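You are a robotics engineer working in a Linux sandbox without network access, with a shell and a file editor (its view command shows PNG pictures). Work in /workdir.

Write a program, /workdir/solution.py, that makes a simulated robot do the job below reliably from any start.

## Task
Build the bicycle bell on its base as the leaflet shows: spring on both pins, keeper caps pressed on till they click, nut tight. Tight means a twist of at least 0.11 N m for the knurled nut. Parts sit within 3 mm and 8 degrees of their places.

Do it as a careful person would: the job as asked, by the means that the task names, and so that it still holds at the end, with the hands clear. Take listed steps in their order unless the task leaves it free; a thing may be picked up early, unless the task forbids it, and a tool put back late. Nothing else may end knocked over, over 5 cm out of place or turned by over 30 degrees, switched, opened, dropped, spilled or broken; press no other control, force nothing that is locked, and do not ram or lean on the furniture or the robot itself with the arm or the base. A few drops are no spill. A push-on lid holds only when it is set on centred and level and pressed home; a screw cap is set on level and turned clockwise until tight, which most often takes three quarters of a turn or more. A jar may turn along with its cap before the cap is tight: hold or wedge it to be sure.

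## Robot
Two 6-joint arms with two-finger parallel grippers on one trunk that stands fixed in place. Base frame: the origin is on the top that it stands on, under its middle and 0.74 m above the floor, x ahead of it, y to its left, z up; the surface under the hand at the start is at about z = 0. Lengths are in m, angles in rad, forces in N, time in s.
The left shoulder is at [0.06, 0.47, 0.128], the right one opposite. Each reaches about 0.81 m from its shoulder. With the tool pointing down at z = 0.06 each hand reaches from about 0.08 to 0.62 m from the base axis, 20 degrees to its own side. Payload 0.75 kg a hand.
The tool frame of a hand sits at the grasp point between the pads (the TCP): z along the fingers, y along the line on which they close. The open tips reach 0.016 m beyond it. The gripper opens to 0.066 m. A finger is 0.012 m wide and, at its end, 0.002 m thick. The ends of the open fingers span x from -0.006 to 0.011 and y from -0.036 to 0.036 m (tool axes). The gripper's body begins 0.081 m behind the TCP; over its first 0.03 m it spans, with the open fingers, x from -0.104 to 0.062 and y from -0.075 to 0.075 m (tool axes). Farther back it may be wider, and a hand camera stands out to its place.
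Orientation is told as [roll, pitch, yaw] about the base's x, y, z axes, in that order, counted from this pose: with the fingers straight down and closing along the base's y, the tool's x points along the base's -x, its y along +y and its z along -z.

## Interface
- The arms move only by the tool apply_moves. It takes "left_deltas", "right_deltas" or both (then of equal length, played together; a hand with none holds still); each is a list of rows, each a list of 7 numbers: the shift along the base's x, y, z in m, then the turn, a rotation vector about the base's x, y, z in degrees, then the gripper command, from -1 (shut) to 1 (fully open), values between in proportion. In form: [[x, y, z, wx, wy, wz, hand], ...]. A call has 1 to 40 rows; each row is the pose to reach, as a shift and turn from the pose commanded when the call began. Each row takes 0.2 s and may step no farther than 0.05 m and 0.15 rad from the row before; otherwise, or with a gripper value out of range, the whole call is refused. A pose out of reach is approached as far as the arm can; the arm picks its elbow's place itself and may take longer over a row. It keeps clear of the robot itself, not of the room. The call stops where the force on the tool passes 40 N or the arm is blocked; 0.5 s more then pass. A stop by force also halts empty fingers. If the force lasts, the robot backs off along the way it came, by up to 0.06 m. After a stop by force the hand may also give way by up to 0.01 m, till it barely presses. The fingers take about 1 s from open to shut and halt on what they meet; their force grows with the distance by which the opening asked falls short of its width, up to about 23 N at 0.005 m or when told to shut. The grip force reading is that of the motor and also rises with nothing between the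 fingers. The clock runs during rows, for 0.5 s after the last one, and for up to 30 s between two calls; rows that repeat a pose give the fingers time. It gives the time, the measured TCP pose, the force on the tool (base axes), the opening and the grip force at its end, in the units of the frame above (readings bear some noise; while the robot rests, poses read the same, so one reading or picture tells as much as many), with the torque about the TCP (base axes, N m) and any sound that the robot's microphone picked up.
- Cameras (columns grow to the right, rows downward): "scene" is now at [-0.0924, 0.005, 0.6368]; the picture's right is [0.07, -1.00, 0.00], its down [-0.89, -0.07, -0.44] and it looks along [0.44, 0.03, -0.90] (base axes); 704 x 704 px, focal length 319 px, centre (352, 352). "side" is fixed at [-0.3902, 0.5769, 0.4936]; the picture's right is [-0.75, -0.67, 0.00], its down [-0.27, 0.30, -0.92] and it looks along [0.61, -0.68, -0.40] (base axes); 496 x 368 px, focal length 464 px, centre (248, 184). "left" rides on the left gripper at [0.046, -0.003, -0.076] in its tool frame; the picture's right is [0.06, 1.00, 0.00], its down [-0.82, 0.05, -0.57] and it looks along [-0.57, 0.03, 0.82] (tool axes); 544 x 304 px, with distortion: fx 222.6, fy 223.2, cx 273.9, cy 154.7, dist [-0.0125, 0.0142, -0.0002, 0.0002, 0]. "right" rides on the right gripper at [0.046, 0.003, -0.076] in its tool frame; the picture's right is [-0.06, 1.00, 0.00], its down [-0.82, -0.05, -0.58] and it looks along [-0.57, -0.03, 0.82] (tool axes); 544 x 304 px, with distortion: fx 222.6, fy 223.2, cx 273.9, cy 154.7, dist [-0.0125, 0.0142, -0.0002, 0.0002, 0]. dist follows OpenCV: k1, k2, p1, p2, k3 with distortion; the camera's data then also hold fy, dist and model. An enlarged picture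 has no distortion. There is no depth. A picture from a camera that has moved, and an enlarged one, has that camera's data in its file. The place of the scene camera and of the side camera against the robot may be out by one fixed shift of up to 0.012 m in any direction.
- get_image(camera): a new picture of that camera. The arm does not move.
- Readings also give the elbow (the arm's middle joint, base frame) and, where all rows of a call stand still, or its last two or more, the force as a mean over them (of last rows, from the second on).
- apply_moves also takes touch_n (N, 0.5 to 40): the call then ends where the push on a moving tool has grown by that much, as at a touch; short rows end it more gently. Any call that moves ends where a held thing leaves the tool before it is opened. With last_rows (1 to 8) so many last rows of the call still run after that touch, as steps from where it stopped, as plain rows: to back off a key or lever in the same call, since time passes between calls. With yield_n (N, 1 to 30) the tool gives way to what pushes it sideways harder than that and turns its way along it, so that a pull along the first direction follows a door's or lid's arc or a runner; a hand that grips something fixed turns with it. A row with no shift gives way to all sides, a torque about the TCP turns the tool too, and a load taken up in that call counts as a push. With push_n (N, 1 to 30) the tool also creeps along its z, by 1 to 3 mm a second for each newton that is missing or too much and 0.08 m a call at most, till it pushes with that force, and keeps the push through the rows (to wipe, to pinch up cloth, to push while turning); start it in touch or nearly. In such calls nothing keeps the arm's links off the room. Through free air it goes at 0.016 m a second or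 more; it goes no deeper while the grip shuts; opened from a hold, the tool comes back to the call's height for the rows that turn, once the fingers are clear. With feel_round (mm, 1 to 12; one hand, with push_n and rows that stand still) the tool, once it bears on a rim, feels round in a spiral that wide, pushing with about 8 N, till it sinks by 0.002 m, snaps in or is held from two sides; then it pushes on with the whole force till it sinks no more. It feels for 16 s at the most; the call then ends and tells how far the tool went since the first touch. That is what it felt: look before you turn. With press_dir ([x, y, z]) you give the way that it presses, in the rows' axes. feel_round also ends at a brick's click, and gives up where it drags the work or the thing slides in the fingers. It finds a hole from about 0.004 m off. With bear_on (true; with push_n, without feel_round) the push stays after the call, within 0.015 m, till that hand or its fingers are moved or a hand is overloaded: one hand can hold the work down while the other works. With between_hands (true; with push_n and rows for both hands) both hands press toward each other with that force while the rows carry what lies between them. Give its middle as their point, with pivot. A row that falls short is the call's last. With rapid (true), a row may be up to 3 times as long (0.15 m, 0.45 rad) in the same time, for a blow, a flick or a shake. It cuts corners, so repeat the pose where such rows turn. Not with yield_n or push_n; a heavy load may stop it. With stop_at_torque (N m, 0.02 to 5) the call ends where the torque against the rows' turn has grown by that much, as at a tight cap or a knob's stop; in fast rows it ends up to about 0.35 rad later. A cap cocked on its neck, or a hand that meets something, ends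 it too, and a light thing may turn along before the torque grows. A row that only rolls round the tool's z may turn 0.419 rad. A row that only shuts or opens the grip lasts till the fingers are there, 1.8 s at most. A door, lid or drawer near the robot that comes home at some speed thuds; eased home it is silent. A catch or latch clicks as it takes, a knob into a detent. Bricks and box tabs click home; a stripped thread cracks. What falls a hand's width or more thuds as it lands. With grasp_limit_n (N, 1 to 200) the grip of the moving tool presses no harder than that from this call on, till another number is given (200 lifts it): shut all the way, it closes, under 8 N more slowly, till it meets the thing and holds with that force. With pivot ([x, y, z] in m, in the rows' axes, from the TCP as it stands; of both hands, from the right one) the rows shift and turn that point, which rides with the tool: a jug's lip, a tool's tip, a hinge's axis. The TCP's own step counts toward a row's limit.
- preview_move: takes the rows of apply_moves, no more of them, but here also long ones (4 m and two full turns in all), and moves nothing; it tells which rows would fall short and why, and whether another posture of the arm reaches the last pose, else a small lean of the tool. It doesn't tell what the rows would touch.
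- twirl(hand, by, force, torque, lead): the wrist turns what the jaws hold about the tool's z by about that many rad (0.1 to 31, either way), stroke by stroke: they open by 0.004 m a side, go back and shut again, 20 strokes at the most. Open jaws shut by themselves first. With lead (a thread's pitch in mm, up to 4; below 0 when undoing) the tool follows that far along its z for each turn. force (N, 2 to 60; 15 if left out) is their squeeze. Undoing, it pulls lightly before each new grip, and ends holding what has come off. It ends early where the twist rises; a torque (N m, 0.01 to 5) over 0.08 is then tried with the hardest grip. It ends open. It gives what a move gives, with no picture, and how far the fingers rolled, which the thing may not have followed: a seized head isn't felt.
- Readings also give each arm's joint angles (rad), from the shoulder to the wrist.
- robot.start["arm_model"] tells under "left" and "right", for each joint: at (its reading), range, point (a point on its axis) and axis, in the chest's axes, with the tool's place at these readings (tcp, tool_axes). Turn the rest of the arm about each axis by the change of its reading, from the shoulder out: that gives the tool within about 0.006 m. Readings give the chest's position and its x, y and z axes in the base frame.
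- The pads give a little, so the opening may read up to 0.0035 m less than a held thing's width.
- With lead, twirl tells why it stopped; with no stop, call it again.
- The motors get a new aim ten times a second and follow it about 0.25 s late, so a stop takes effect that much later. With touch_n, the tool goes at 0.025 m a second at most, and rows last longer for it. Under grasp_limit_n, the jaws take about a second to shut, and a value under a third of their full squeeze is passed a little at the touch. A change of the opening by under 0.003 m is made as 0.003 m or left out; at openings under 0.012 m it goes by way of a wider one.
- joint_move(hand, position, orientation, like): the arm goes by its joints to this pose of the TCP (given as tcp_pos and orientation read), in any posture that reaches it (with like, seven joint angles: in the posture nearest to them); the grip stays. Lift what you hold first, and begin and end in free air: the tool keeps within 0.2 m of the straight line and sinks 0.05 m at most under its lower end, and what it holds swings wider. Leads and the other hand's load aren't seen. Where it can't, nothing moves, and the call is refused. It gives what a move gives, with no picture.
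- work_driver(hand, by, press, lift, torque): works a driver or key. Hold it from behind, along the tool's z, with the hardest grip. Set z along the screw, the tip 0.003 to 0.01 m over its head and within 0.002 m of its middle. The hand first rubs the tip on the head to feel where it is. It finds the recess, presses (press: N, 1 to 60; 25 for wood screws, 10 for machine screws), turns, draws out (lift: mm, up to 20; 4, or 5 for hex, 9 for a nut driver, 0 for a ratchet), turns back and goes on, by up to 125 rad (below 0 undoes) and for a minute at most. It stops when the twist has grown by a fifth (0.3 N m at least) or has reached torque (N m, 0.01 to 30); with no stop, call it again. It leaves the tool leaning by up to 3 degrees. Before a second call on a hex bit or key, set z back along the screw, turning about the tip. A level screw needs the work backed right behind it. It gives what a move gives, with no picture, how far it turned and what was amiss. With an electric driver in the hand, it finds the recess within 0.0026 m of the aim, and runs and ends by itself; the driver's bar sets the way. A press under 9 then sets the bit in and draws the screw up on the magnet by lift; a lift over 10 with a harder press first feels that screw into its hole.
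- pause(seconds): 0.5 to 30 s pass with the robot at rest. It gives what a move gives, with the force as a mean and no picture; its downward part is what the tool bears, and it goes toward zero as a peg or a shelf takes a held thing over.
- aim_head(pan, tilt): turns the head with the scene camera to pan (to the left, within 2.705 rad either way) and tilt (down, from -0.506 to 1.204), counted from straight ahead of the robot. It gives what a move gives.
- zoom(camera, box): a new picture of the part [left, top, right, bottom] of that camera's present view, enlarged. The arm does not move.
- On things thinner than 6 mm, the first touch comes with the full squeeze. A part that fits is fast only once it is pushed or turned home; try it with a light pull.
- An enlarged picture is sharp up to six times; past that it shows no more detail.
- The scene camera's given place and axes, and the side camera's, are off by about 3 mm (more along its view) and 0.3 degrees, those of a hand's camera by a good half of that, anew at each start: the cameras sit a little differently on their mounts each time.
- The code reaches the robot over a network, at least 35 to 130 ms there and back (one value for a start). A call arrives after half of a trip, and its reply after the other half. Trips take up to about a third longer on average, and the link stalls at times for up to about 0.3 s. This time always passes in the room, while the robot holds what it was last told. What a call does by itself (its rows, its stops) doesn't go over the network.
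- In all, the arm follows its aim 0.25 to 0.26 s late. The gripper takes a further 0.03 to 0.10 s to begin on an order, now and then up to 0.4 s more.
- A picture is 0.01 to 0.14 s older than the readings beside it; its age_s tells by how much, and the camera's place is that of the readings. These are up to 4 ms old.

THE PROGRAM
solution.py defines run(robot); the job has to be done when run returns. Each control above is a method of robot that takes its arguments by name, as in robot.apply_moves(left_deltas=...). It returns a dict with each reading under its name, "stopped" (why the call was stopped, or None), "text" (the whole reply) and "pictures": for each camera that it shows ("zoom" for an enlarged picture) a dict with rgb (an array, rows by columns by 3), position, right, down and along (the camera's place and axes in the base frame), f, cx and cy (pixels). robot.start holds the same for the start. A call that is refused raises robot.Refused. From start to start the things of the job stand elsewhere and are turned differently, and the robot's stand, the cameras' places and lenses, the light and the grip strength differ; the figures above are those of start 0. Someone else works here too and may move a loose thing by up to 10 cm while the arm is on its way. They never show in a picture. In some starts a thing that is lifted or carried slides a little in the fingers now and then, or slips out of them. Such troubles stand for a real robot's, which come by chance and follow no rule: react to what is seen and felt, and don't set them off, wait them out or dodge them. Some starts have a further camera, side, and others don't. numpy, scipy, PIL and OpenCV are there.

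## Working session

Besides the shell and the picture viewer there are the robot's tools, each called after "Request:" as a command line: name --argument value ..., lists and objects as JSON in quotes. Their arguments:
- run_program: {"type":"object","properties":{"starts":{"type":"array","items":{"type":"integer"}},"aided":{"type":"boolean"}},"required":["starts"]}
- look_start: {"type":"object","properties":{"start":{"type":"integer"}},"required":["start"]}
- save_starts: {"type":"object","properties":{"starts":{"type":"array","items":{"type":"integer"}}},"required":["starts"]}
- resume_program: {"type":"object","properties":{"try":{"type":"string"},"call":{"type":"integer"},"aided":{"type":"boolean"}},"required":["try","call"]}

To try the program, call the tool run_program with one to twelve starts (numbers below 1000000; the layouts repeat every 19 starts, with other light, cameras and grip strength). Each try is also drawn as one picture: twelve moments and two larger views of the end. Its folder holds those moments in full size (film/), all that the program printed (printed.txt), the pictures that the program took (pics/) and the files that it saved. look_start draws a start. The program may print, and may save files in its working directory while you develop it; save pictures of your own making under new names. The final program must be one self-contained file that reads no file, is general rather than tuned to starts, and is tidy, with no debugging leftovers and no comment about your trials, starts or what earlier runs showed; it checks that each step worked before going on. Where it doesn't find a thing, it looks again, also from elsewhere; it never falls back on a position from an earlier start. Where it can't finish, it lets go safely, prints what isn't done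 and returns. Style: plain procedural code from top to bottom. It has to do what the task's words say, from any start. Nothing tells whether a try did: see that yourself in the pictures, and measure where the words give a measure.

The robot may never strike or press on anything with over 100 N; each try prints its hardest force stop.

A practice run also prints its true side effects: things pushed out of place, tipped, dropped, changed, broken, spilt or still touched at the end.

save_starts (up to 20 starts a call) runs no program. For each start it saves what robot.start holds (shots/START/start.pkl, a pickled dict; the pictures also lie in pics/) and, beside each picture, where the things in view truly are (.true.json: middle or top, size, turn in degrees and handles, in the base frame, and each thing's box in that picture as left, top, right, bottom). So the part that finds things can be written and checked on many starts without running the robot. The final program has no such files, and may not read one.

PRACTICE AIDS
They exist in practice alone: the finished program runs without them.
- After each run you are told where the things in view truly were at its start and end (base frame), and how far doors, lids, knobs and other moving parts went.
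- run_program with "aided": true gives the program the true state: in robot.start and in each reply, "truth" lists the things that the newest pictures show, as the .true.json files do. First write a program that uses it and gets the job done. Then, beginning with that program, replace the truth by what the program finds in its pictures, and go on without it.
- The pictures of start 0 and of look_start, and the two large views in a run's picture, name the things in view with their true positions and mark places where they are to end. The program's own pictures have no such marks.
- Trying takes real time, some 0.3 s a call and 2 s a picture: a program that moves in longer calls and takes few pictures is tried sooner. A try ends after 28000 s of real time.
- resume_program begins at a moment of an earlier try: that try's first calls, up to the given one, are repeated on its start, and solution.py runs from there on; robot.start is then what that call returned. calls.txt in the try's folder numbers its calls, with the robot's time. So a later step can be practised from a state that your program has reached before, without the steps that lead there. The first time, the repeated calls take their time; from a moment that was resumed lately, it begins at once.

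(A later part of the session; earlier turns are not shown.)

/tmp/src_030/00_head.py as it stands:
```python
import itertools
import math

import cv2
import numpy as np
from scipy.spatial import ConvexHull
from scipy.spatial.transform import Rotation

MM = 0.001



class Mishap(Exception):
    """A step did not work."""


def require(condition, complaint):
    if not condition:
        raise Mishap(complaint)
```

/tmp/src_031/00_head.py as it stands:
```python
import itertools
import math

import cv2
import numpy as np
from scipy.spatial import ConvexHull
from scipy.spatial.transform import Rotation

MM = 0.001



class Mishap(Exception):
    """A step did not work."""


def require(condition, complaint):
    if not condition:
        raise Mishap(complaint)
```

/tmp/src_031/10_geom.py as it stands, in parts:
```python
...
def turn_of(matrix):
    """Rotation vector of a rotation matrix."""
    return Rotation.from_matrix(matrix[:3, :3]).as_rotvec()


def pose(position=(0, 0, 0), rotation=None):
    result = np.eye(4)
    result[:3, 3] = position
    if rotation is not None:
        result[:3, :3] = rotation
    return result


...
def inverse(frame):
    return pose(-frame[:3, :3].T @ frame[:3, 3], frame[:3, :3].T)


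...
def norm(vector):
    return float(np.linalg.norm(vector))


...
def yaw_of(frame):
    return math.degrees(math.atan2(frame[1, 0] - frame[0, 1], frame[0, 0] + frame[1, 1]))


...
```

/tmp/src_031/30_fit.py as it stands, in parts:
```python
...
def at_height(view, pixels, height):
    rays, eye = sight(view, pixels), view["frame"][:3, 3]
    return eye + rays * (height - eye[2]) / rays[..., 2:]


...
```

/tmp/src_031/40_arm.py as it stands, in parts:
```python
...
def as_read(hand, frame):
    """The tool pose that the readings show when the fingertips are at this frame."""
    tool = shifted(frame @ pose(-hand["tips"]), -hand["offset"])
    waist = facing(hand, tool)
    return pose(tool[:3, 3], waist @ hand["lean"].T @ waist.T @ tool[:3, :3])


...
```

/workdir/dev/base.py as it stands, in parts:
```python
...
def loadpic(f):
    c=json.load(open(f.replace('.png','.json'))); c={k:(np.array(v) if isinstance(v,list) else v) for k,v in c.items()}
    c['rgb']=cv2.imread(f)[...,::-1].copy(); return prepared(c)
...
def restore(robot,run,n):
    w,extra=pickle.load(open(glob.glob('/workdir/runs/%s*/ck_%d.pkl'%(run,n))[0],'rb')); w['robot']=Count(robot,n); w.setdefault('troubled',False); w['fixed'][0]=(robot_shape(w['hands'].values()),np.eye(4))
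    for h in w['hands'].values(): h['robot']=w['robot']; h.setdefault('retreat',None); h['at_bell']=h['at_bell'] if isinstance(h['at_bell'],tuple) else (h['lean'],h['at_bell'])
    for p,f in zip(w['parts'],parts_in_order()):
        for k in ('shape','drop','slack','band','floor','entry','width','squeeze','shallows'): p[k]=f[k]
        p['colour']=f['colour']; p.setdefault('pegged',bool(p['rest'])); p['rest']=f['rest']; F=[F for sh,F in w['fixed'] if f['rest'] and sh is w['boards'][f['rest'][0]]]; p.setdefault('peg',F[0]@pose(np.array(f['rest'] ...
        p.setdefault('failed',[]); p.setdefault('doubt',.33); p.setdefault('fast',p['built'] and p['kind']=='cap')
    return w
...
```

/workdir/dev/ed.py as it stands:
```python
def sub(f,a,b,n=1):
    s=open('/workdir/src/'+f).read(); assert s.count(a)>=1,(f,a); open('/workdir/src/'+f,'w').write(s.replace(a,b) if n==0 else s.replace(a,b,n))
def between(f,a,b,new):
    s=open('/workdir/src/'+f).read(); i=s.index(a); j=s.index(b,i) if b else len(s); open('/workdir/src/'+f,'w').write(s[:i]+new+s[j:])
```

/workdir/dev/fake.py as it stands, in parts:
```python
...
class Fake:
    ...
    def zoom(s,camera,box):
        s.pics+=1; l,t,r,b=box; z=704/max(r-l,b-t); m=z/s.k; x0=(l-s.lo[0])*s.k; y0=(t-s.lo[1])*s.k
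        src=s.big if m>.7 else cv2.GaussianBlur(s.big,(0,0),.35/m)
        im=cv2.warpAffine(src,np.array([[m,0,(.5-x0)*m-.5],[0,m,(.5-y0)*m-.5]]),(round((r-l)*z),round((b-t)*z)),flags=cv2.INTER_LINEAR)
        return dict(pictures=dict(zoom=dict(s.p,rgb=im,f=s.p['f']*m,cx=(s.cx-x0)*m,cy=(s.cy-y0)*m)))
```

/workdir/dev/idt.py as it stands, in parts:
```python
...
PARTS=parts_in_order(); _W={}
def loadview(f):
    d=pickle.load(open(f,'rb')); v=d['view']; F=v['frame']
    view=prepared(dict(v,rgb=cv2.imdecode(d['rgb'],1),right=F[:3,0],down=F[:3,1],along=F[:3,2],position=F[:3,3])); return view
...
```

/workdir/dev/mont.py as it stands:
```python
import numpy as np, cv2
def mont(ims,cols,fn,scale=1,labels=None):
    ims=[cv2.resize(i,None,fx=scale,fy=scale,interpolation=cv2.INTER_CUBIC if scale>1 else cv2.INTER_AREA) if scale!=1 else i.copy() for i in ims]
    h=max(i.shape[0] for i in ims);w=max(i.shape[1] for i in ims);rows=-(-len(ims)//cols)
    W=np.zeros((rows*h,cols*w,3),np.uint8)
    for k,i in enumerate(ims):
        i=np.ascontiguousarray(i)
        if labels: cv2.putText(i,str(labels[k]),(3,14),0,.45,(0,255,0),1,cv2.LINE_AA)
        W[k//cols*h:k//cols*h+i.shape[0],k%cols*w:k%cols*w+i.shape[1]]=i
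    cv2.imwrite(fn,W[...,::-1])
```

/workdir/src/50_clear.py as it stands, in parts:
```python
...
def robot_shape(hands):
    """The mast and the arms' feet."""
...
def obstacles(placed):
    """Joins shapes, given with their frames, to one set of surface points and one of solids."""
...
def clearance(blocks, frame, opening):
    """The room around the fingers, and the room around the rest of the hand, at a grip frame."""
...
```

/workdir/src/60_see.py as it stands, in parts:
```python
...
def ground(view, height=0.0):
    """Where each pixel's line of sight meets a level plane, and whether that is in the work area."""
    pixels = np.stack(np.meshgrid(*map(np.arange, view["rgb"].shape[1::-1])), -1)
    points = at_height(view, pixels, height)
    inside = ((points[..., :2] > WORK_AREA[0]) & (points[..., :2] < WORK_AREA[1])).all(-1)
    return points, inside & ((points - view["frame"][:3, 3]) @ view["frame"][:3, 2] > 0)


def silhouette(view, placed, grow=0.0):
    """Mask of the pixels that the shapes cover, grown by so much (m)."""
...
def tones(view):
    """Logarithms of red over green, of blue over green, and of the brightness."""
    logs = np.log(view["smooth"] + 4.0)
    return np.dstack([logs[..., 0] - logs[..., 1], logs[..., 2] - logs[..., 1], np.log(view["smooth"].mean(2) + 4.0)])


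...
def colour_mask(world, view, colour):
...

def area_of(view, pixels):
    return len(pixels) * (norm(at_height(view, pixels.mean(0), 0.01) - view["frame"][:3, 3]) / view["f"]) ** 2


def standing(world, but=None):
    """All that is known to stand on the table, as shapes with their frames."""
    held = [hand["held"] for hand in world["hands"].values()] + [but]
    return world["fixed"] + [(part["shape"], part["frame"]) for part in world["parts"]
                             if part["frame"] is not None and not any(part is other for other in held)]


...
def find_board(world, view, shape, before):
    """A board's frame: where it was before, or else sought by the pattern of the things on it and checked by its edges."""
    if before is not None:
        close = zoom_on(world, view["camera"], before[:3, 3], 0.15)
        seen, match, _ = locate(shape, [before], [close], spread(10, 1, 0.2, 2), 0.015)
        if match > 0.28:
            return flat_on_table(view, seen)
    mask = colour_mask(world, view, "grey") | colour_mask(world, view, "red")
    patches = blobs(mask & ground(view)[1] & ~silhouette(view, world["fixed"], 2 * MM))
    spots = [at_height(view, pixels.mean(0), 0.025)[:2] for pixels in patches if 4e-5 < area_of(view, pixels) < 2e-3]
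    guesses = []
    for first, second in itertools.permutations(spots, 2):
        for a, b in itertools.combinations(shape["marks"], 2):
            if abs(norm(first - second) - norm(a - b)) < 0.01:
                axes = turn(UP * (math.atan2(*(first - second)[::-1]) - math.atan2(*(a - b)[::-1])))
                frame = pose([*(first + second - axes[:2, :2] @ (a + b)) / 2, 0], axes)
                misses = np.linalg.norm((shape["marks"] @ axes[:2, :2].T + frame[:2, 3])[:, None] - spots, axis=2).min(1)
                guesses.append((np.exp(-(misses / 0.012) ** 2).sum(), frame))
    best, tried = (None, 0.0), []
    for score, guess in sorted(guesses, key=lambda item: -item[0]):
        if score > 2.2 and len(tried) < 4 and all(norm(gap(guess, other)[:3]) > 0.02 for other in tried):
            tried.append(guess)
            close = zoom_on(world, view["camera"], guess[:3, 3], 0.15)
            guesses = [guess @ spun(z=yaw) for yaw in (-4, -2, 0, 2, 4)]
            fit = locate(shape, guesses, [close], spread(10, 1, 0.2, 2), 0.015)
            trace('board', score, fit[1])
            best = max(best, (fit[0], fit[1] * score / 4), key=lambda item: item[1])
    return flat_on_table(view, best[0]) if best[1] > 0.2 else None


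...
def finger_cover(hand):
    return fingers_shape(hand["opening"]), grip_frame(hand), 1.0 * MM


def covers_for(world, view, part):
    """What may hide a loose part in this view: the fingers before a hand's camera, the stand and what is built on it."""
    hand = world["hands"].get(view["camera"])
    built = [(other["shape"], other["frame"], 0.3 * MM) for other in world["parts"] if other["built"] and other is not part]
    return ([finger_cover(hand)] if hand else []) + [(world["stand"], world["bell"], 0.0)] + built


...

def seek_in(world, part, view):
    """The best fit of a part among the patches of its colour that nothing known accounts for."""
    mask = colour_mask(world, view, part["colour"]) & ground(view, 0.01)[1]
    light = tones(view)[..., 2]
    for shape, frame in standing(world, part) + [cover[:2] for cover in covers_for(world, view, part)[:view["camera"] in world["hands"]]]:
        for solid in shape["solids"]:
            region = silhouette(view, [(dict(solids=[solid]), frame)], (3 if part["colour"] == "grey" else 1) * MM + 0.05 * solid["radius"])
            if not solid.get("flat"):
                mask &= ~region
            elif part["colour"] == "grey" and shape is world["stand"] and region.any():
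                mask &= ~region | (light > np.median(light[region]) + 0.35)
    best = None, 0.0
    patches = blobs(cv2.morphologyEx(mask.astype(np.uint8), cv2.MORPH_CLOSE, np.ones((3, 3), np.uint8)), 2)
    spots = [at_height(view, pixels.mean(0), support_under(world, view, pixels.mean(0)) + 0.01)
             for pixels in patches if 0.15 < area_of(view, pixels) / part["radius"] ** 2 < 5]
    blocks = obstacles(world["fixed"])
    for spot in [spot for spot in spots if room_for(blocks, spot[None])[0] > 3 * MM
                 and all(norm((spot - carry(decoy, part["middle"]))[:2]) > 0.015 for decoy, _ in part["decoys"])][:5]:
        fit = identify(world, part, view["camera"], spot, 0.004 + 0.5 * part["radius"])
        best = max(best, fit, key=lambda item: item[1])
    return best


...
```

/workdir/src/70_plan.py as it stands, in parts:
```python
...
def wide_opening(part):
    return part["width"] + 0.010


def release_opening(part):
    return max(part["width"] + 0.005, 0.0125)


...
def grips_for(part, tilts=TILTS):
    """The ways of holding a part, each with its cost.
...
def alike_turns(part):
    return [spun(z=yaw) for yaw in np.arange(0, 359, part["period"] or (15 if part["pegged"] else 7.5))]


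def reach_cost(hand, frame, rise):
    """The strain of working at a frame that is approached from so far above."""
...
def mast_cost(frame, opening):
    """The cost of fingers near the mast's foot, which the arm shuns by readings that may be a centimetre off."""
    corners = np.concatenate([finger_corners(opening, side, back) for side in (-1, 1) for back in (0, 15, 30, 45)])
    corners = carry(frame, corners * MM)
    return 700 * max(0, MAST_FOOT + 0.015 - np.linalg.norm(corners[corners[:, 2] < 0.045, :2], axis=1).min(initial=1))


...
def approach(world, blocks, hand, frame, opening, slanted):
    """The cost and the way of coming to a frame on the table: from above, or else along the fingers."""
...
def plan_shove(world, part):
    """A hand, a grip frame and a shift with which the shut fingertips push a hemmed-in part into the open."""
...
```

View /tmp/m.png

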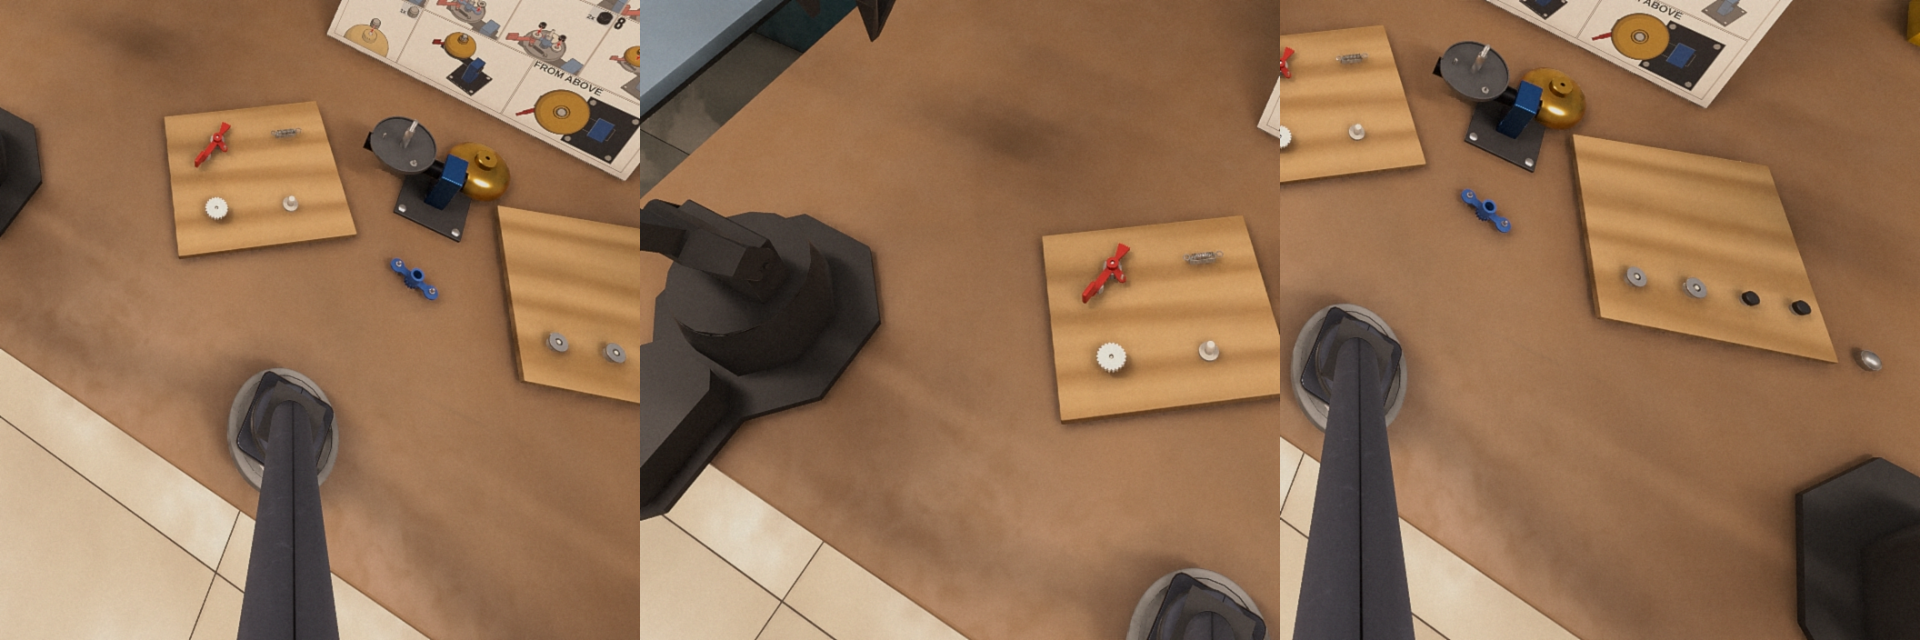

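```bash
cd /workdir; cat > /tmp/e.py <<'E'
exec(open('/workdir/dev/ed.py').read())
between('60_see.py','def seek_in(world, part, view):','    best = None, 0.0\n    patches','''def standing_out(view):
    """Mask of the pixels that differ from what lies all round them."""
    shades = tones(view)
    around = median_filter(cv2.resize(shades, None, fx=0.125, fy=0.125, interpolation=cv2.INTER_AREA), (9, 9, 1))
    return np.linalg.norm((shades - cv2.resize(around, shades.shape[1::-1])) * [2, 2, 1], axis=2) > 0.3


def seek_in(world, part, view):
    """The best fit of a part among the patches of its colour that nothing known accounts for."""
    mask, plain = colour_mask(world, view, part["colour"]), part["colour"] in ("grey", "black")
    if plain:
        mask = standing_out(view) & (cv2.dilate(mask.astype(np.uint8), np.ones((5, 5), np.uint8)) > 0)
    mask &= ground(view, 0.01)[1]
    for shape, frame in standing(world, part) + [cover[:2] for cover in covers_for(world, view, part)[:view["camera"] in world["hands"]]]:
        for solid in shape["solids"]:
            if not solid.get("flat"):
                mask &= ~silhouette(view, [(dict(solids=[solid]), frame)], (3 if plain else 1) * MM + 0.05 * solid["radius"])
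''')
sub('00_head.py','from scipy.spatial import ConvexHull','from scipy.ndimage import median_filter\nfrom scipy.spatial import ConvexHull')
E
cat dev/ed.py; cp -r src /tmp/src_032pre; python /tmp/e.py; sed -n '/^def standing_out/,/^def whole_table/p' src/60_see.py; cat runs/031_start14/pics/026_zoom.json
```

```text
def sub(f,a,b,n=1):
    s=open('/workdir/src/'+f).read(); assert s.count(a)>=1,(f,a); open('/workdir/src/'+f,'w').write(s.replace(a,b) if n==0 else s.replace(a,b,n))
def between(f,a,b,new):
    s=open('/workdir/src/'+f).read(); i=s.index(a); j=s.index(b,i) if b else len(s); open('/workdir/src/'+f,'w').write(s[:i]+new+s[j:])
def standing_out(view):
    """Mask of the pixels that differ from what lies all round them."""
    shades = tones(view)
    around = median_filter(cv2.resize(shades, None, fx=0.125, fy=0.125, interpolation=cv2.INTER_AREA), (9, 9, 1))
    return np.linalg.norm((shades - cv2.resize(around, shades.shape[1::-1])) * [2, 2, 1], axis=2) > 0.3


def seek_in(world, part, view):
    """The best fit of a part among the patches of its colour that nothing known accounts for."""
    mask, plain = colour_mask(world, view, part["colour"]), part["colour"] in ("grey", "black")
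    if plain:
        mask = standing_out(view) & (cv2.dilate(mask.astype(np.uint8), np.ones((5, 5), np.uint8)) > 0)
    mask &= ground(view, 0.01)[1]
    for shape, frame in standing(world, part) + [cover[:2] for cover in covers_for(world, view, part)[:view["camera"] in world["hands"]]]:
        for solid in shape["solids"]:
            if not solid.get("flat"):
                mask &= ~silhouette(view, [(dict(solids=[solid]), frame)], (3 if plain else 1) * MM + 0.05 * solid["radius"])
    best = None, 0.0
    patches = blobs(cv2.morphologyEx(mask.astype(np.uint8), cv2.MORPH_CLOSE, np.ones((3, 3), np.uint8)), 2)
    spots = [at_height(view, pixels.mean(0), support_under(world, view, pixels.mean(0)) + 0.01)
             for pixels in patches if 0.15 < area_of(view, pixels) / part["radius"] ** 2 < 5]
    blocks = obstacles(world["fixed"])
    for spot in [spot for spot in spots if room_for(blocks, spot[None])[0] > 3 * MM
                 and all(norm((spot - carry(decoy, part["middle"]))[:2]) > 0.015 for decoy, _ in part["decoys"])][:5]:
        fit = identify(world, part, view["camera"], spot, 0.004 + 0.5 * part["radius"])
        best = max(best, fit, key=lambda item: item[1])
    return best


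def whole_table(world):
{"position": [-0.0872, 0.0396, 0.6525], "right": [0.4777, -0.8785, 0.0], "down": [-0.689, -0.3747, -0.6204], "along": [0.545, 0.2964, -0.7843], "f": 651.7, "cx": -20.6, "cy": -20.6, "age_s": 0.043}
```

```bash
cd /workdir; cat > /tmp/a.py <<'E'
exec(open('/workdir/dev/idt.py').read())
import re
SP=[]
def identify(world,part,camera,spot,reach):
    SP.append(spot); return np.eye(4),0
for run in sorted(glob.glob('runs/031_start*')):
    ids=sorted(glob.glob(run+'/v/id_*.pkl'))
    ck=sorted(glob.glob(run+'/ck_*.pkl'),key=lambda f:int(f.split('_')[-1][:-4]))[0]
    w,_=pickle.load(open(ck,'rb'))
    for p,q in zip(w['parts'],PARTS): p['colour']=q['colour']; p['pegged']=bool(p['rest']); p['decoys']=[]
    w['fixed'][0]=(robot_shape(w['hands'].values()),np.eye(4))
    nut=w['parts'][-1]; true=[l for l in open(run+'/dbg.txt') if 'identify nut' in l][0].split('| true')[1]
    print(run,true.strip())
    pics=[f for f in sorted(glob.glob(run+'/pics/*zoom.png'))[:32] if abs(json.load(open(f[:-3]+'json'))['position'][2]-.64)<.1 and json.load(open(f[:-3]+'json'))['f']<800]
    for f in pics[-3:]:
        v=loadpic(f); v['frame']=pose(w['shift'])@v['frame']; v['camera']='scene'; SP.clear(); t=time.time(); seek_in(w,nut,v); print('   ',f[-12:-9],[tuple(np.round(s[:2]*1e3).astype(int).tolist()) for s in SP],'%.1f'%(time.time()-t))
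    ar=[f for f in sorted(glob.glob(run+'/v/*_around.jpg'))][:4]
    for f in ar:
        v=loadview(f[:-11]+'.pkl'); SP.clear(); 
        if w['lenses'][v['camera']]['table'] is None: continue
        h=w['hands'][v['camera']]; h['read']=v['frame']@inverse(w['lenses'][v['camera']]['mount']); h['offset']=np.zeros(3); h['lean']=np.eye(3); h['opening']=.066
        seek_in(w,nut,v); print('   ',f[-14:-11],v['camera'],[tuple(np.round(s[:2]*1e3).astype(int).tolist()) for s in SP])
E
python /tmp/a.py
```

```text
runs/031_start10 [ 305. -258.   21.] 0
    015 [(301, -256), (282, 27), (282, 58), (223, -57)] 0.2
    026 [(303, -256), (282, 61), (289, 30)] 0.1
    028 [(231, -50), (303, -256), (285, -56), (224, 1), (283, 62)] 0.1
    011 left [(246, 62), (317, -12), (226, 225), (241, -39), (233, 27)]
    014 right [(218, 109), (245, 43), (133, 125), (293, 49), (321, 39)]
    018 right [(307, -44), (230, 2), (234, -55), (298, 24)]
    019 right [(306, -5), (251, 43), (295, 27), (231, -42)]
runs/031_start12 [  57. -221.    8.] 90
    006 [(53, -214), (279, 11), (278, -24), (216, -98), (221, -29)] 0.1
    009 [(53, -214), (279, 11), (279, -22), (217, -96)] 0.1
    009 left [(288, 14), (195, -96), (229, -51), (218, -107), (244, -92)]
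    012 right [(335, 7), (299, 201), (289, 2), (248, 127), (175, 354)]
    068 left [(270, -31), (223, -45), (273, 13), (238, -28), (242, -98)]
    070 right [(203, -115), (242, -92), (183, -53), (236, -29), (-29, -64)]
runs/031_start13 [348. -22.   7.] 0
    007 [(339, -24), (227, 54), (226, 23), (168, -62)] 0.1
    010 [(339, -24), (227, 54), (225, 21), (168, -61)] 0.1
    007 left [(284, 82), (366, 232), (197, 42), (192, 4)]
    010 right [(257, 10), (354, -14), (193, 50), (189, 27), (342, 54)]
    067 left [(344, -27), (208, 51), (222, -67), (147, -160), (207, 64)]
    069 left [(260, -27), (252, 16), (297, 46)]
runs/031_start14 [ 242. -427.    7.] 0
    026 [(329, 7), (271, -110), (270, -35)] 0.1
    048 [(330, 6)] 0.1
    050 [(329, 7), (271, -110), (270, -35)] 0.1
    007 left [(279, -68), (338, 4), (294, 6), (345, -15)]
    010 right [(290, 49), (204, 92), (342, -22), (292, -23), (342, -3)]
    013 right [(327, -101), (350, -8), (303, 10), (349, -23)]
    019 right [(298, -12), (345, -25), (281, -58), (166, 191), (192, 522)]
runs/031_start2 [236. -16.   7.] 0
    006 [(233, -21), (330, 68), (327, 102), (331, 187), (270, -15)] 0.1
    009 [(232, -22), (329, 67), (327, 103), (331, 188), (298, 202)] 0.1
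    007 left [(293, 92), (321, 187), (338, 208)]
    010 right [(339, 68), (339, 94)]
    066 left [(342, 108), (234, -23), (296, 62), (349, 62)]
    068 left [(348, 197), (521, 351), (332, 220), (308, 327), (441, 309)]
runs/031_start3 [ 73. -33.   7.] 0
    006 [(72, -31), (183, 27), (182, 58), (138, 43), (124, 17)] 0.1
    009 [(72, -31), (184, 28), (181, 59)] 0.1
    007 left [(126, -75), (154, 68), (88, 9), (53, -61), (197, -37)]
    010 right [(145, 43), (212, 16), (350, -13), (136, 227), (173, 146)]
    066 left [(194, -51), (216, -44), (555, -507), (132, -174)]
    068 left [(363, -56), (349, -10), (346, 0)]
runs/031_start8 [ 66. -37.   7.] 0
    006 [(67, -37), (144, -62), (149, -33), (101, -47), (173, 2)] 0.1
    009 [(67, -38), (145, -61), (152, -34), (86, -17)] 0.1
    008 left [(68, -38), (311, -70), (157, -47), (209, -92), (211, -185)]
    011 right [(63, 23), (116, -54), (110, -31), (187, -36), (115, -21)]
    014 right [(68, -34), (87, -1), (86, 53), (141, -1), (136, -16)]
    016 right [(171, -118), (-43, -50), (163, -132)]
runs/031_start9 [ 174. -291.    7.] 0
    006 [(168, -288), (279, -44), (276, -79), (220, -83)] 0.1
    010 [(168, -288), (279, -45), (276, -78), (220, -83)] 0.1
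    007 left [(307, -108), (311, 85), (169, 207), (249, -34), (229, -104)]
    010 right [(247, -57), (232, 40), (207, 169), (166, 90), (318, -50)]
    054 right [(292, -44), (307, -126), (298, -24), (306, -32), (252, -58)]
    055 right [(168, -288), (257, -68), (256, -36)]
```

```bash
cd /workdir; cat > /tmp/a.py <<'E'
exec(open('/workdir/dev/idt.py').read())
w,_=pickle.load(open('runs/031_start14/ck_56.pkl','rb'))
v=loadpic('runs/031_start14/pics/026_zoom.png'); v['camera']='scene'
g=colour_mask(w,v,'grey'); o=standing_out(v)
im=v['rgb'].copy(); a=im.copy(); a[g]=(0,255,0); b=im.copy(); b[o]=(255,0,255)
print(w['lenses']['scene']['table']); T=tones(v)-w['lenses']['scene']['table']
print(np.round((T[...,1]-T[...,0])[384:408:2,636:660:2],2)); print(np.round((T[...,1])[384:408:2,636:660:2],2))
cv2.imwrite('/tmp/m.png',np.hstack([a,b])[...,::-1])
E
python /tmp/a.py
```

```text
[ 0.315 -0.351  4.728]
[[-0.04 -0.02  0.06  0.13  0.15  0.15  0.09  0.02 -0.03 -0.04 -0.04 -0.07]
 [ 0.02  0.1   0.26  0.3   0.29  0.31  0.3   0.22  0.1  -0.   -0.04 -0.05]
 [ 0.06  0.21  0.37  0.35  0.35  0.4   0.45  0.44  0.31  0.16  0.03 -0.03]
 [ 0.05  0.21  0.37  0.38  0.41  0.46  0.52  0.55  0.53  0.41  0.21  0.03]
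 [ 0.05  0.13  0.36  0.4   0.45  0.5   0.54  0.54  0.56  0.54  0.42  0.18]
 [ 0.02  0.11  0.35  0.43  0.49  0.56  0.57  0.55  0.54  0.53  0.5   0.36]
 [ 0.06  0.09  0.26  0.41  0.48  0.55  0.59  0.6   0.59  0.55  0.52  0.47]
 [ 0.06  0.07  0.14  0.35  0.45  0.48  0.52  0.58  0.61  0.6   0.54  0.49]
 [ 0.03  0.05  0.07  0.19  0.38  0.43  0.45  0.49  0.55  0.58  0.53  0.48]
 [ 0.03  0.01  0.04  0.06  0.17  0.34  0.41  0.43  0.45  0.47  0.47  0.45]
 [ 0.02  0.02 -0.    0.03  0.06  0.16  0.32  0.38  0.39  0.38  0.39  0.4 ]
 [-0.02  0.    0.04  0.03  0.01  0.04  0.07  0.17  0.3   0.32  0.31  0.31]]
[[-0.    0.01  0.05  0.09  0.1   0.1   0.07  0.02 -0.01 -0.02 -0.03 -0.05]
 [ 0.04  0.08  0.16  0.17  0.17  0.18  0.18  0.14  0.07  0.01 -0.02 -0.04]
 [ 0.06  0.13  0.2   0.18  0.2   0.23  0.26  0.25  0.18  0.11  0.03 -0.02]
 [ 0.03  0.12  0.21  0.21  0.23  0.26  0.29  0.31  0.3   0.24  0.13  0.03]
 [ 0.03  0.08  0.2   0.23  0.25  0.27  0.29  0.3   0.31  0.29  0.24  0.12]
 [ 0.03  0.06  0.19  0.24  0.27  0.3   0.31  0.29  0.29  0.29  0.28  0.21]
 [ 0.04  0.06  0.14  0.23  0.27  0.3   0.31  0.32  0.32  0.3   0.28  0.26]
 [ 0.04  0.05  0.1   0.21  0.25  0.26  0.28  0.31  0.33  0.32  0.3   0.27]
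 [ 0.03  0.03  0.05  0.11  0.21  0.23  0.26  0.27  0.3   0.31  0.29  0.26]
 [ 0.03  0.01  0.03  0.03  0.09  0.19  0.24  0.23  0.25  0.26  0.26  0.25]
 [ 0.03  0.03  0.    0.01  0.04  0.1   0.19  0.23  0.23  0.22  0.22  0.23]
 [ 0.    0.02  0.03  0.03  0.02  0.05  0.05  0.12  0.19  0.19  0.18  0.18]]
```

View /tmp/m.png

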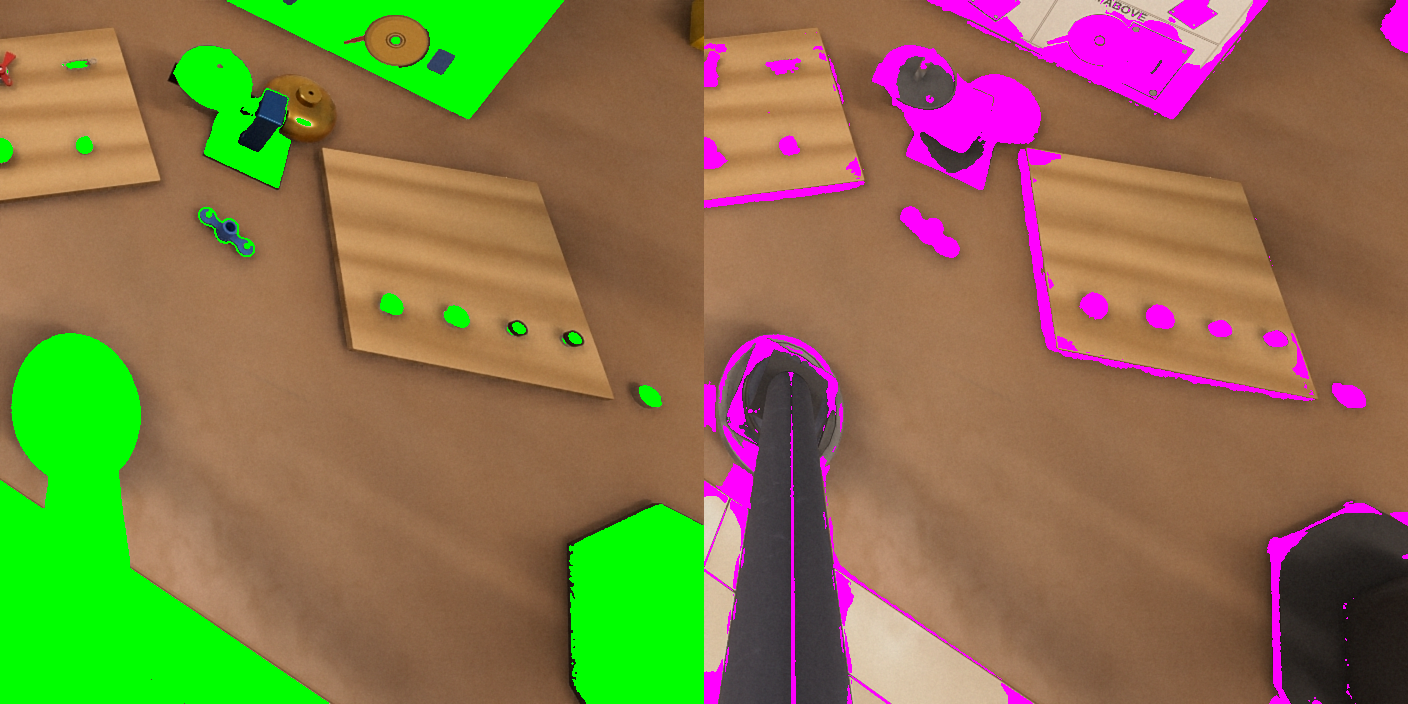

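```bash
cd /workdir; cp /tmp/src_032pre/*.py src/; cat > /tmp/e.py <<'E'
exec(open('/workdir/dev/ed.py').read())
between('60_see.py','def area_of(view, pixels):','def standing(','''def area_of(view, pixels):
    """The area that a patch on the table turns toward the camera."""
    ray = at_height(view, pixels.mean(0), 0.01) - view["frame"][:3, 3]
    return len(pixels) * (ray @ view["frame"][:3, 2]) ** 3 / norm(ray) / view["f"] ** 2


''')
between('60_see.py','def seek_in(world, part, view):','    best = None, 0.0\n    patches','''def seek_in(world, part, view):
    """The best fit of a part among the patches of its colour that nothing known accounts for."""
    mask = colour_mask(world, view, part["colour"]) & ground(view, 0.01)[1]
    light, contrast = tones(view)[..., 2], {"grey": 1, "black": -1}.get(part["colour"], 0)
    fingers = [finger_cover(hand)[:2] for name, hand in world["hands"].items() if name == view["camera"]]
    for shape, frame in standing(world, part) + fingers:
        for solid in shape["solids"]:
            region = silhouette(view, [(dict(solids=[solid]), frame)], (3 if contrast else 1) * MM + 0.05 * solid["radius"])
            if not solid.get("flat"):
                mask &= ~region
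            elif contrast and shape is world["stand"] and region.any():
                mask &= ~region | (contrast * (light - np.median(light[region])) > 0.35)
''')
sub('60_see.py','if 0.15 < area_of(view, pixels) / part["radius"] ** 2 < 5]','if 0.1 < area_of(view, pixels) / part["radius"] ** 2 < 6]')
sub('60_see.py','if 4e-5 < area_of(view, pixels) < 2e-3]','if 3e-5 < area_of(view, pixels) < 2e-3]')
E
python /tmp/e.py; cat > /tmp/a.py <<'E'
exec(open('/workdir/dev/idt.py').read())
import re
SP=[]
def identify(world,part,camera,spot,reach):
    SP.append(spot); return np.eye(4),0
for run in sorted(glob.glob('runs/031_start*')):
    ck=sorted(glob.glob(run+'/ck_*.pkl'),key=lambda f:int(f.split('_')[-1][:-4]))[0]
    w,_=pickle.load(open(ck,'rb'))
    for p,q in zip(w['parts'],PARTS): p['colour']=q['colour']; p['pegged']=bool(p['rest']); p['decoys']=[]
    w['fixed'][0]=(robot_shape(w['hands'].values()),np.eye(4))
    true=[l for l in open(run+'/dbg.txt') if 'identify nut' in l][0].split('| true')[1]
    print(run,true.strip())
    pics=[f for f in sorted(glob.glob(run+'/pics/*zoom.png'))[:26] if abs(json.load(open(f[:-3]+'json'))['position'][2]-.64)<.1 and json.load(open(f[:-3]+'json'))['f']<800]
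    for nut in (w['parts'][-1],w['parts'][-3]):
      for f in pics[-2:]:
        v=loadpic(f); v['frame']=pose(w['shift'])@v['frame']; v['camera']='scene'; SP.clear(); t=time.time(); seek_in(w,nut,v); print('   ',nut['name'],f[-12:-9],[tuple(np.round(s[:2]*1e3).astype(int).tolist()) for s in SP],'%.1f'%(time.time()-t))
E
python /tmp/a.py
```

```text
runs/031_start10 [ 305. -258.   21.] 0
    nut 026 [(303, -256)] 0.1
    nut 028 [(303, -256)] 0.1
    second cap 026 [(266, -42), (296, -58)] 0.1
    second cap 028 [(264, -41), (294, -55)] 0.1
runs/031_start12 [  57. -221.    8.] 90
    nut 006 [(54, -216)] 0.1
    nut 009 [(54, -216)] 0.1
    second cap 006 [] 0.1
    second cap 009 [] 0.1
runs/031_start13 [348. -22.   7.] 0
    nut 007 [(340, -24)] 0.1
    nut 010 [(341, -24)] 0.1
    second cap 007 [(212, -45)] 0.1
    second cap 010 [] 0.1
runs/031_start14 [ 242. -427.    7.] 0
    nut 024 [] 0.1
    nut 026 [(240, -428)] 0.1
    second cap 024 [] 0.1
    second cap 026 [] 0.1
runs/031_start2 [236. -16.   7.] 0
    nut 006 [(234, -21)] 0.1
    nut 009 [(233, -22)] 0.1
    second cap 006 [] 0.1
    second cap 009 [] 0.1
runs/031_start3 [ 73. -33.   7.] 0
    nut 006 [(548, -498), (72, -31)] 0.1
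    nut 009 [(549, -498), (73, -31)] 0.1
    second cap 006 [(161, 7)] 0.1
    second cap 009 [(160, 7)] 0.1
runs/031_start8 [ 66. -37.   7.] 0
    nut 006 [(67, -37)] 0.1
    nut 009 [(67, -37)] 0.1
    second cap 006 [] 0.1
    second cap 009 [] 0.1
runs/031_start9 [ 174. -291.    7.] 0
    nut 006 [(169, -289)] 0.1
    nut 010 [(170, -289)] 0.1
    second cap 006 [] 0.1
    second cap 010 [] 0.1
```

```bash
cd /workdir; grep -n "MISHAP\|== \|identify \|####\|REPLY" runs/031_start8/dbg.txt | cut -c1-260 | sed -n 1,60p; cat dev/mast3.py | head -40; ls runs/031_start8/film | head -3
```

```text
15:  identify rotor scene [314. -90.  27.] 0 0.72 | true [312. -90.  27.] 0
17:  identify rotor scene [314. -90.  27.] 0 0.71 | true [312. -90.  27.] 0
19:  identify dome scene [347. 182.  19.] 2 0.63 | true [343. 182.  18.] 0
21:  identify dome scene [347. 182.  19.] 2 0.64 | true [343. 182.  18.] 0
23:  identify nut scene [ 69. -36.   7.] 0 0.9 | true [ 66. -37.   7.] 0
39:#### checkpoint 36 way t=62
44:  identify nut right [ 70. -36.   7.] 0 0.83 | true [ 66. -37.   7.] 0
45:== relay nut right -54.0
67:  REPLY None right hand out of reach, approached as far as the arm can: row 1 (row 1: the arm would meet the robot's body; short by 0.003 m and 0.0 rad)
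68:MISHAP nut the fingers did not get down to it
76:#### checkpoint 76 way t=111
77:== relay nut right -54.0
99:  REPLY None right hand out of reach, approached as far as the arm can: row 1 (row 1: the arm would meet the robot's body; short by 0.004 m and 0.0 rad)
100:MISHAP nut the fingers did not get down to it
108:#### checkpoint 102 way t=143
109:== relay nut right -54.0
131:  REPLY None right hand out of reach, approached as far as the arm can: row 1 (row 1: the arm would meet the robot's body; short by 0.003 m and 0.0 rad)
132:MISHAP nut the fingers did not get down to it
140:#### checkpoint 131 way t=174
141:== relay nut right -54.0
164:  REPLY None right hand out of reach, approached as far as the arm can: row 1 (row 1: the arm would meet the robot's body; short by 0.004 m and 0.0 rad)
165:MISHAP nut the fingers did not get down to it
173:#### checkpoint 158 lever t=206
174:== plan lever right 12.0
178:MISHAP lever it was not at its place
179:#### checkpoint 172 lever t=220
184:  identify lever right [ 208. -211.   22.] 1 0.49 | true [ 206. -214.   32.] 0
185:== plan lever right -12.0
271:#### checkpoint 240 spring t=280
272:== plan spring right -12.0
370:#### checkpoint 311 gear t=343
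371:== plan gear right 0.0
461:#### checkpoint 378 rotor t=395
466:  identify rotor right [314. -90.  27.] 1 0.68 | true [312. -90.  27.] 0
467:== plan rotor right 0.0
566:#### checkpoint 458 first ring t=461
567:== plan first ring left 0.0
673:MISHAP first ring it does not sit at its place
674:#### checkpoint 532 first ring t=530
675:== plan first ring left 0.0
790:MISHAP first ring it does not sit at its place
791:#### checkpoint 615 first ring t=610
792:== plan first ring right -12.0
906:#### checkpoint 697 second ring t=690
907:== plan second ring left -12.0
1002:#### checkpoint 768 first cap t=759
1003:== plan first cap left 0.0
1121:#### checkpoint 855 press t=842
1132:  REPLY None heard: snap
1150:#### checkpoint 878 second cap t=869
1151:== plan second cap left -12.0
1264:#### checkpoint 961 press t=973
1277:  REPLY None heard: snap
1334:#### checkpoint 1020 dome t=1046
1340:  identify dome left [346. 183.  18.] 1 0.74 | true [343. 182.  18.] 0
1341:== plan dome left 0.0
1390:  REPLY stopped in row 2 (left hand): the held thing left the tool; the commanded pose is now the measured one stopped in row 2 (left hand): the held thing left the tool; the commanded pose is now the measured one
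1391:MISHAP dome stopped in row 2 (left hand): the held thing left the tool; the commanded pose is now the measured one
1396:#### checkpoint 1077 dome t=1113
1405:  identify dome scene [346. 183.  19.] 2 0.63 | true [342. 182.  18.] 0
exec(open('/workdir/dev/base.py').read())
B=pickle.load(open('/tmp/B.pkl','rb'))
def shape(p):
    s=new_shape(20); add_lathe(s,0,0,[(p[0],0),(p[0],p[1])]); add_prism(s,box(-p[2],p[3],-p[4],p[4]),p[1],p[5])
    add_solid(s,np.r_[round_points(p[6],0,p[7],90,12),round_points(p[8],0,p[7],460,12)]); return s
def res(p):
    O=obstacles([(shape(p),pose([0,0,1]))]); return np.array([min(clearance(O,shifted(F@pose([0,0,.016]),UP),o)) for n,o,F,s in B])*1e3
def cost(p): r=res(p); return np.mean(np.sqrt(4+(r+1)**2))
p=np.array([52,42,30,30,30,95,0,18,-130.]); c=cost(p)
for st in (6,3,1.5):
  for it in range(3):
    for i in range(9):
      for s in (st,-st):
        q=p.copy(); q[i]+=s*(3 if i==8 else 1); d=cost(q)
        if d<c: p,c=q,d; break
  print(p,c,np.percentile(res(p),[2,10,50,90,98]),flush=True)
00_0s.png
01_56s.png
02_155s.png
```

View /workdir/runs/031_start8/pics/006_zoom.png

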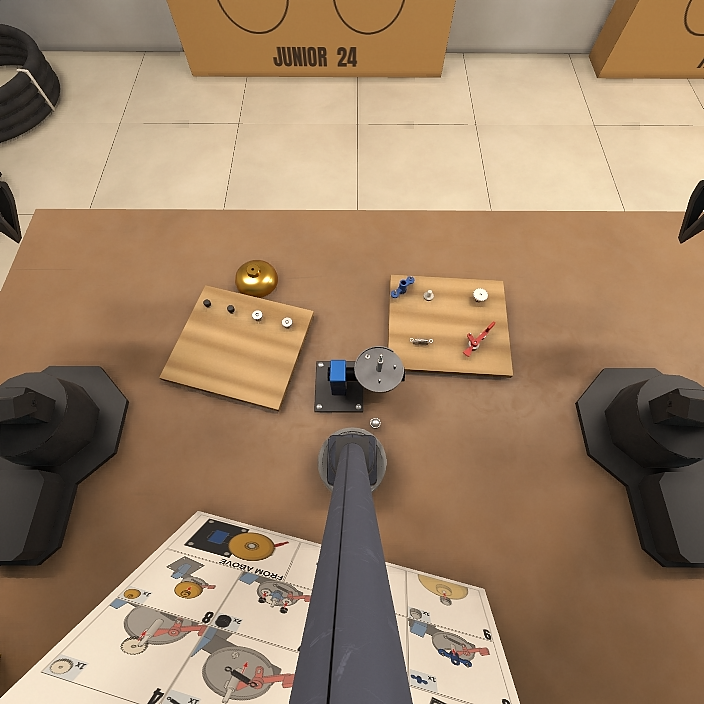

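```bash
cd /workdir; sed -n 45,75p runs/031_start8/dbg.txt | cut -c1-200; cat > /tmp/a.py <<'E'
exec(open('/workdir/dev/base.py').read())
class R: start={}; Refused=Exception
w=restore(R(),'031_start8',36); p=w['parts'][-1]; p['frame']=pose([.070,-.036,0]); p['sure']=True
print('bell',w['bell'][:3,3],yaw_of(w['bell']))
around=obstacles(standing(w)); rb=obstacles(w['fixed'][:1]); out=[]
for h in w['hands'].values():
    print(h['name'],h['offset'],np.degrees(turn_of(h['lean'])))
    for cost,grip in grips_for(p,range(-72,73,6)):
        for turned in alike_turns(p):
            F=p['frame']@turned@grip
            if F[2,2]>-.3: continue
            rc=reach_cost(h,F,HOVER)
            if rc==math.inf: continue
            for op in (wide_opening(p),release_opening(p)):
                c,back,d=approach(w,around,h,F,op,True)
                if c<math.inf:
                    Rd=as_read(h,F)@pose([0,0,.016])
                    out.append((c+rc+.3*cost,h['name'],round(np.degrees(math.atan2(grip[2,0],-grip[2,2]))),round(yaw_of(turned)),op,round(rc,1),round(c,1),round(mast_cost(F,op),1),np.round(np.array(clearance(rb,F,op))*1e3,1),np.round(np.array(clearance(rb,Rd,op))*1e3,1),np.round(F[:3,2],2)))
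for o in sorted(out,key=lambda o:o[0])[:40]: print(round(o[0],1),*o[1:])
print(plan_shove(w,p))
E
python /tmp/a.py
```

```text
== relay nut right -54.0
  travel right 5 [14. 50. 36. 28.] [14. 30.]
  [v16 around]
  around 0.48 973 [-12.43   0.38  -2.43   0.4    3.33   3.34]
  [v17 nut]
  part nut 0.52 [ 0.05  0.6   0.06  0.76 -0.13  0.05]
   sink 10.8 [18.65  0.99 -8.95] [0.2  0.39 0.26] F6
   sink 7.1 [11.38 -0.88 -7.05] [-0.3   0.03  0.2 ] F6
   sink 5.0 [ 5.38  0.98 -6.11] [-0.09  0.12 -0.4 ] F5
   sink 5.0 [ 3.3  -0.45 -1.42] [ 0.32  0.05 -0.21] F6
   sink 3.5 [0.88 0.38 0.78] [ 0.32  0.13 -0.34] F6
  [v18 nut]
  part nut 0.49 [-1.33 -2.04 -0.94 -0.46 -0.05  0.02]
   sink 16.5 [ 24.65   0.81 -18.48] [-0.02 -0.    0.15] F6
   sink 10.8 [ 15.59   0.11 -11.65] [ 0.09 -0.    0.15] F6
   sink 6.8 [ 9.76  0.18 -7.08] [-0.02  0.06  0.07] F6
   sink 4.2 [ 6.37  0.32 -4.76] [ 0.04 -0.    0.21] F7
   sink 3.0 [ 4.19  0.05 -3.25] [ 0.09 -0.    0.09] F6
   sink 3.0 [ 2.49  0.02 -1.85] [ 0.09 -0.    0.09] F6
   sink 3.1 [-0.21  0.06 -0.05] [ 0.09 -0.    0.09] F6
  [v19 nut]
  part nut 0.55 [-2.23  0.32 -0.29 -0.41  0.2   0.33]
  REPLY None right hand out of reach, approached as far as the arm can: row 1 (row 1: the arm would meet the robot's body; short by 0.003 m and 0.0 rad)
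MISHAP nut the fingers did not get down to it
   rise [-0.02 -3.09 -0.38] [-0.4  -0.01  0.12] [0.7, 4.5, -5.4]
   rise [-0.15 -4.29  2.82] [-0.4  -0.01  0.23] [-1.3, 5.3, -5.4]
   rise [ 2.17 -7.17  5.23] [-0.33 -0.09  0.26] [0.6, 5.7, -6.0]
   rise [  4.28 -13.67   8.53] [-0.33 -0.02  0.12] [-0.7, 5.4, -6.1]
   rise [  6.66 -24.67  16.23] [-0.33 -0.03  0.23] [-0.9, 5.9, -6.5]
   rise [ 12.8  -44.02  29.58] [-0.09  0.2   0.27] [0.1, 5.1, -4.7]
   rise [ 18.47 -68.18  43.82] [0.09 0.25 0.36] [-0.3, 6.4, -5.0]
bell [ 0.133 -0.039  0.078] 89.85243136459948
left [ 0.001 -0.001  0.001] [ 0.748 -0.417 -2.555]
right [-0.003 -0.     0.003] [ 4.735 -1.341  0.291]
8.4 right -54 90 0.021 2.7 4.9 2.7 [1.5 6.7] [0.6 8.2] [ 0.    0.81 -0.59]
9.6 right -54 90 0.026000000000000002 2.7 6.1 4.1 [1.5 6.7] [0.4 8.2] [ 0.    0.81 -0.59]
9.9 right -54 82 0.021 2.8 6.5 4.1 [1.5 6.7] [0.6 7.1] [ 0.11  0.8  -0.59]
10.9 right -54 82 0.026000000000000002 2.8 7.4 5.5 [1.5 6.7] [0.4 7.1] [ 0.11  0.8  -0.59]
12.0 right -54 75 0.021 2.7 8.5 6.2 [1.5 6.7] [0.7 6.1] [ 0.21  0.78 -0.59]
12.7 right -48 75 0.021 3.1 9.1 7.3 [ 1.5 17.4] [ 0.6 16.6] [ 0.19  0.72 -0.67]
12.9 right -42 68 0.021 1.2 11.3 9.3 [ 1.5 12.6] [-0.4  8.1] [ 0.26  0.62 -0.74]
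13.1 right 36 -112 0.021 1.1 11.6 9.2 [1.  6.8] [-3.8  7.7] [ 0.22  0.54 -0.81]
13.1 right -54 75 0.026000000000000002 2.7 9.7 7.8 [1.5 6.7] [0.5 6.1] [ 0.21  0.78 -0.59]
13.7 right -54 68 0.021 2.7 10.3 8.1 [1.5 6.7] [0.9 5. ] [ 0.31  0.75 -0.59]
13.8 right -48 75 0.026000000000000002 3.1 10.2 8.8 [ 1.5 17.4] [ 0.4 16.6] [ 0.19  0.72 -0.67]
14.0 right -48 68 0.021 3.0 10.5 8.7 [ 1.5 17.4] [ 0.7 15.5] [ 0.28  0.69 -0.67]
14.1 right 42 -112 0.021 3.2 10.4 8.7 [1.5 5.9] [-4.2 -2.3] [ 0.26  0.62 -0.74]
15.1 right 36 -105 0.021 4.4 10.4 8.1 [ 1.5 17.5] [-3.9 15.7] [ 0.15  0.57 -0.81]
15.4 right -54 68 0.026000000000000002 2.7 12.0 9.7 [1.2 6.7] [-0.2  5. ] [ 0.31  0.75 -0.59]
16.0 right -48 68 0.026000000000000002 3.0 12.5 10.4 [ 0.5 17.4] [-1.  15.5] [ 0.28  0.69 -0.67]
16.3 right 42 -105 0.021 6.4 9.5 7.2 [1.5 5.9] [-4.2 -0.6] [ 0.17  0.65 -0.74]
17.1 right -42 75 0.021 6.4 10.3 8.2 [ 1.5 23.6] [ 0.4 19.1] [ 0.17  0.65 -0.74]
17.4 right 42 -105 0.026000000000000002 6.4 10.6 8.8 [1.5 5.9] [-4.5 -0.6] [ 0.17  0.65 -0.74]
None
```

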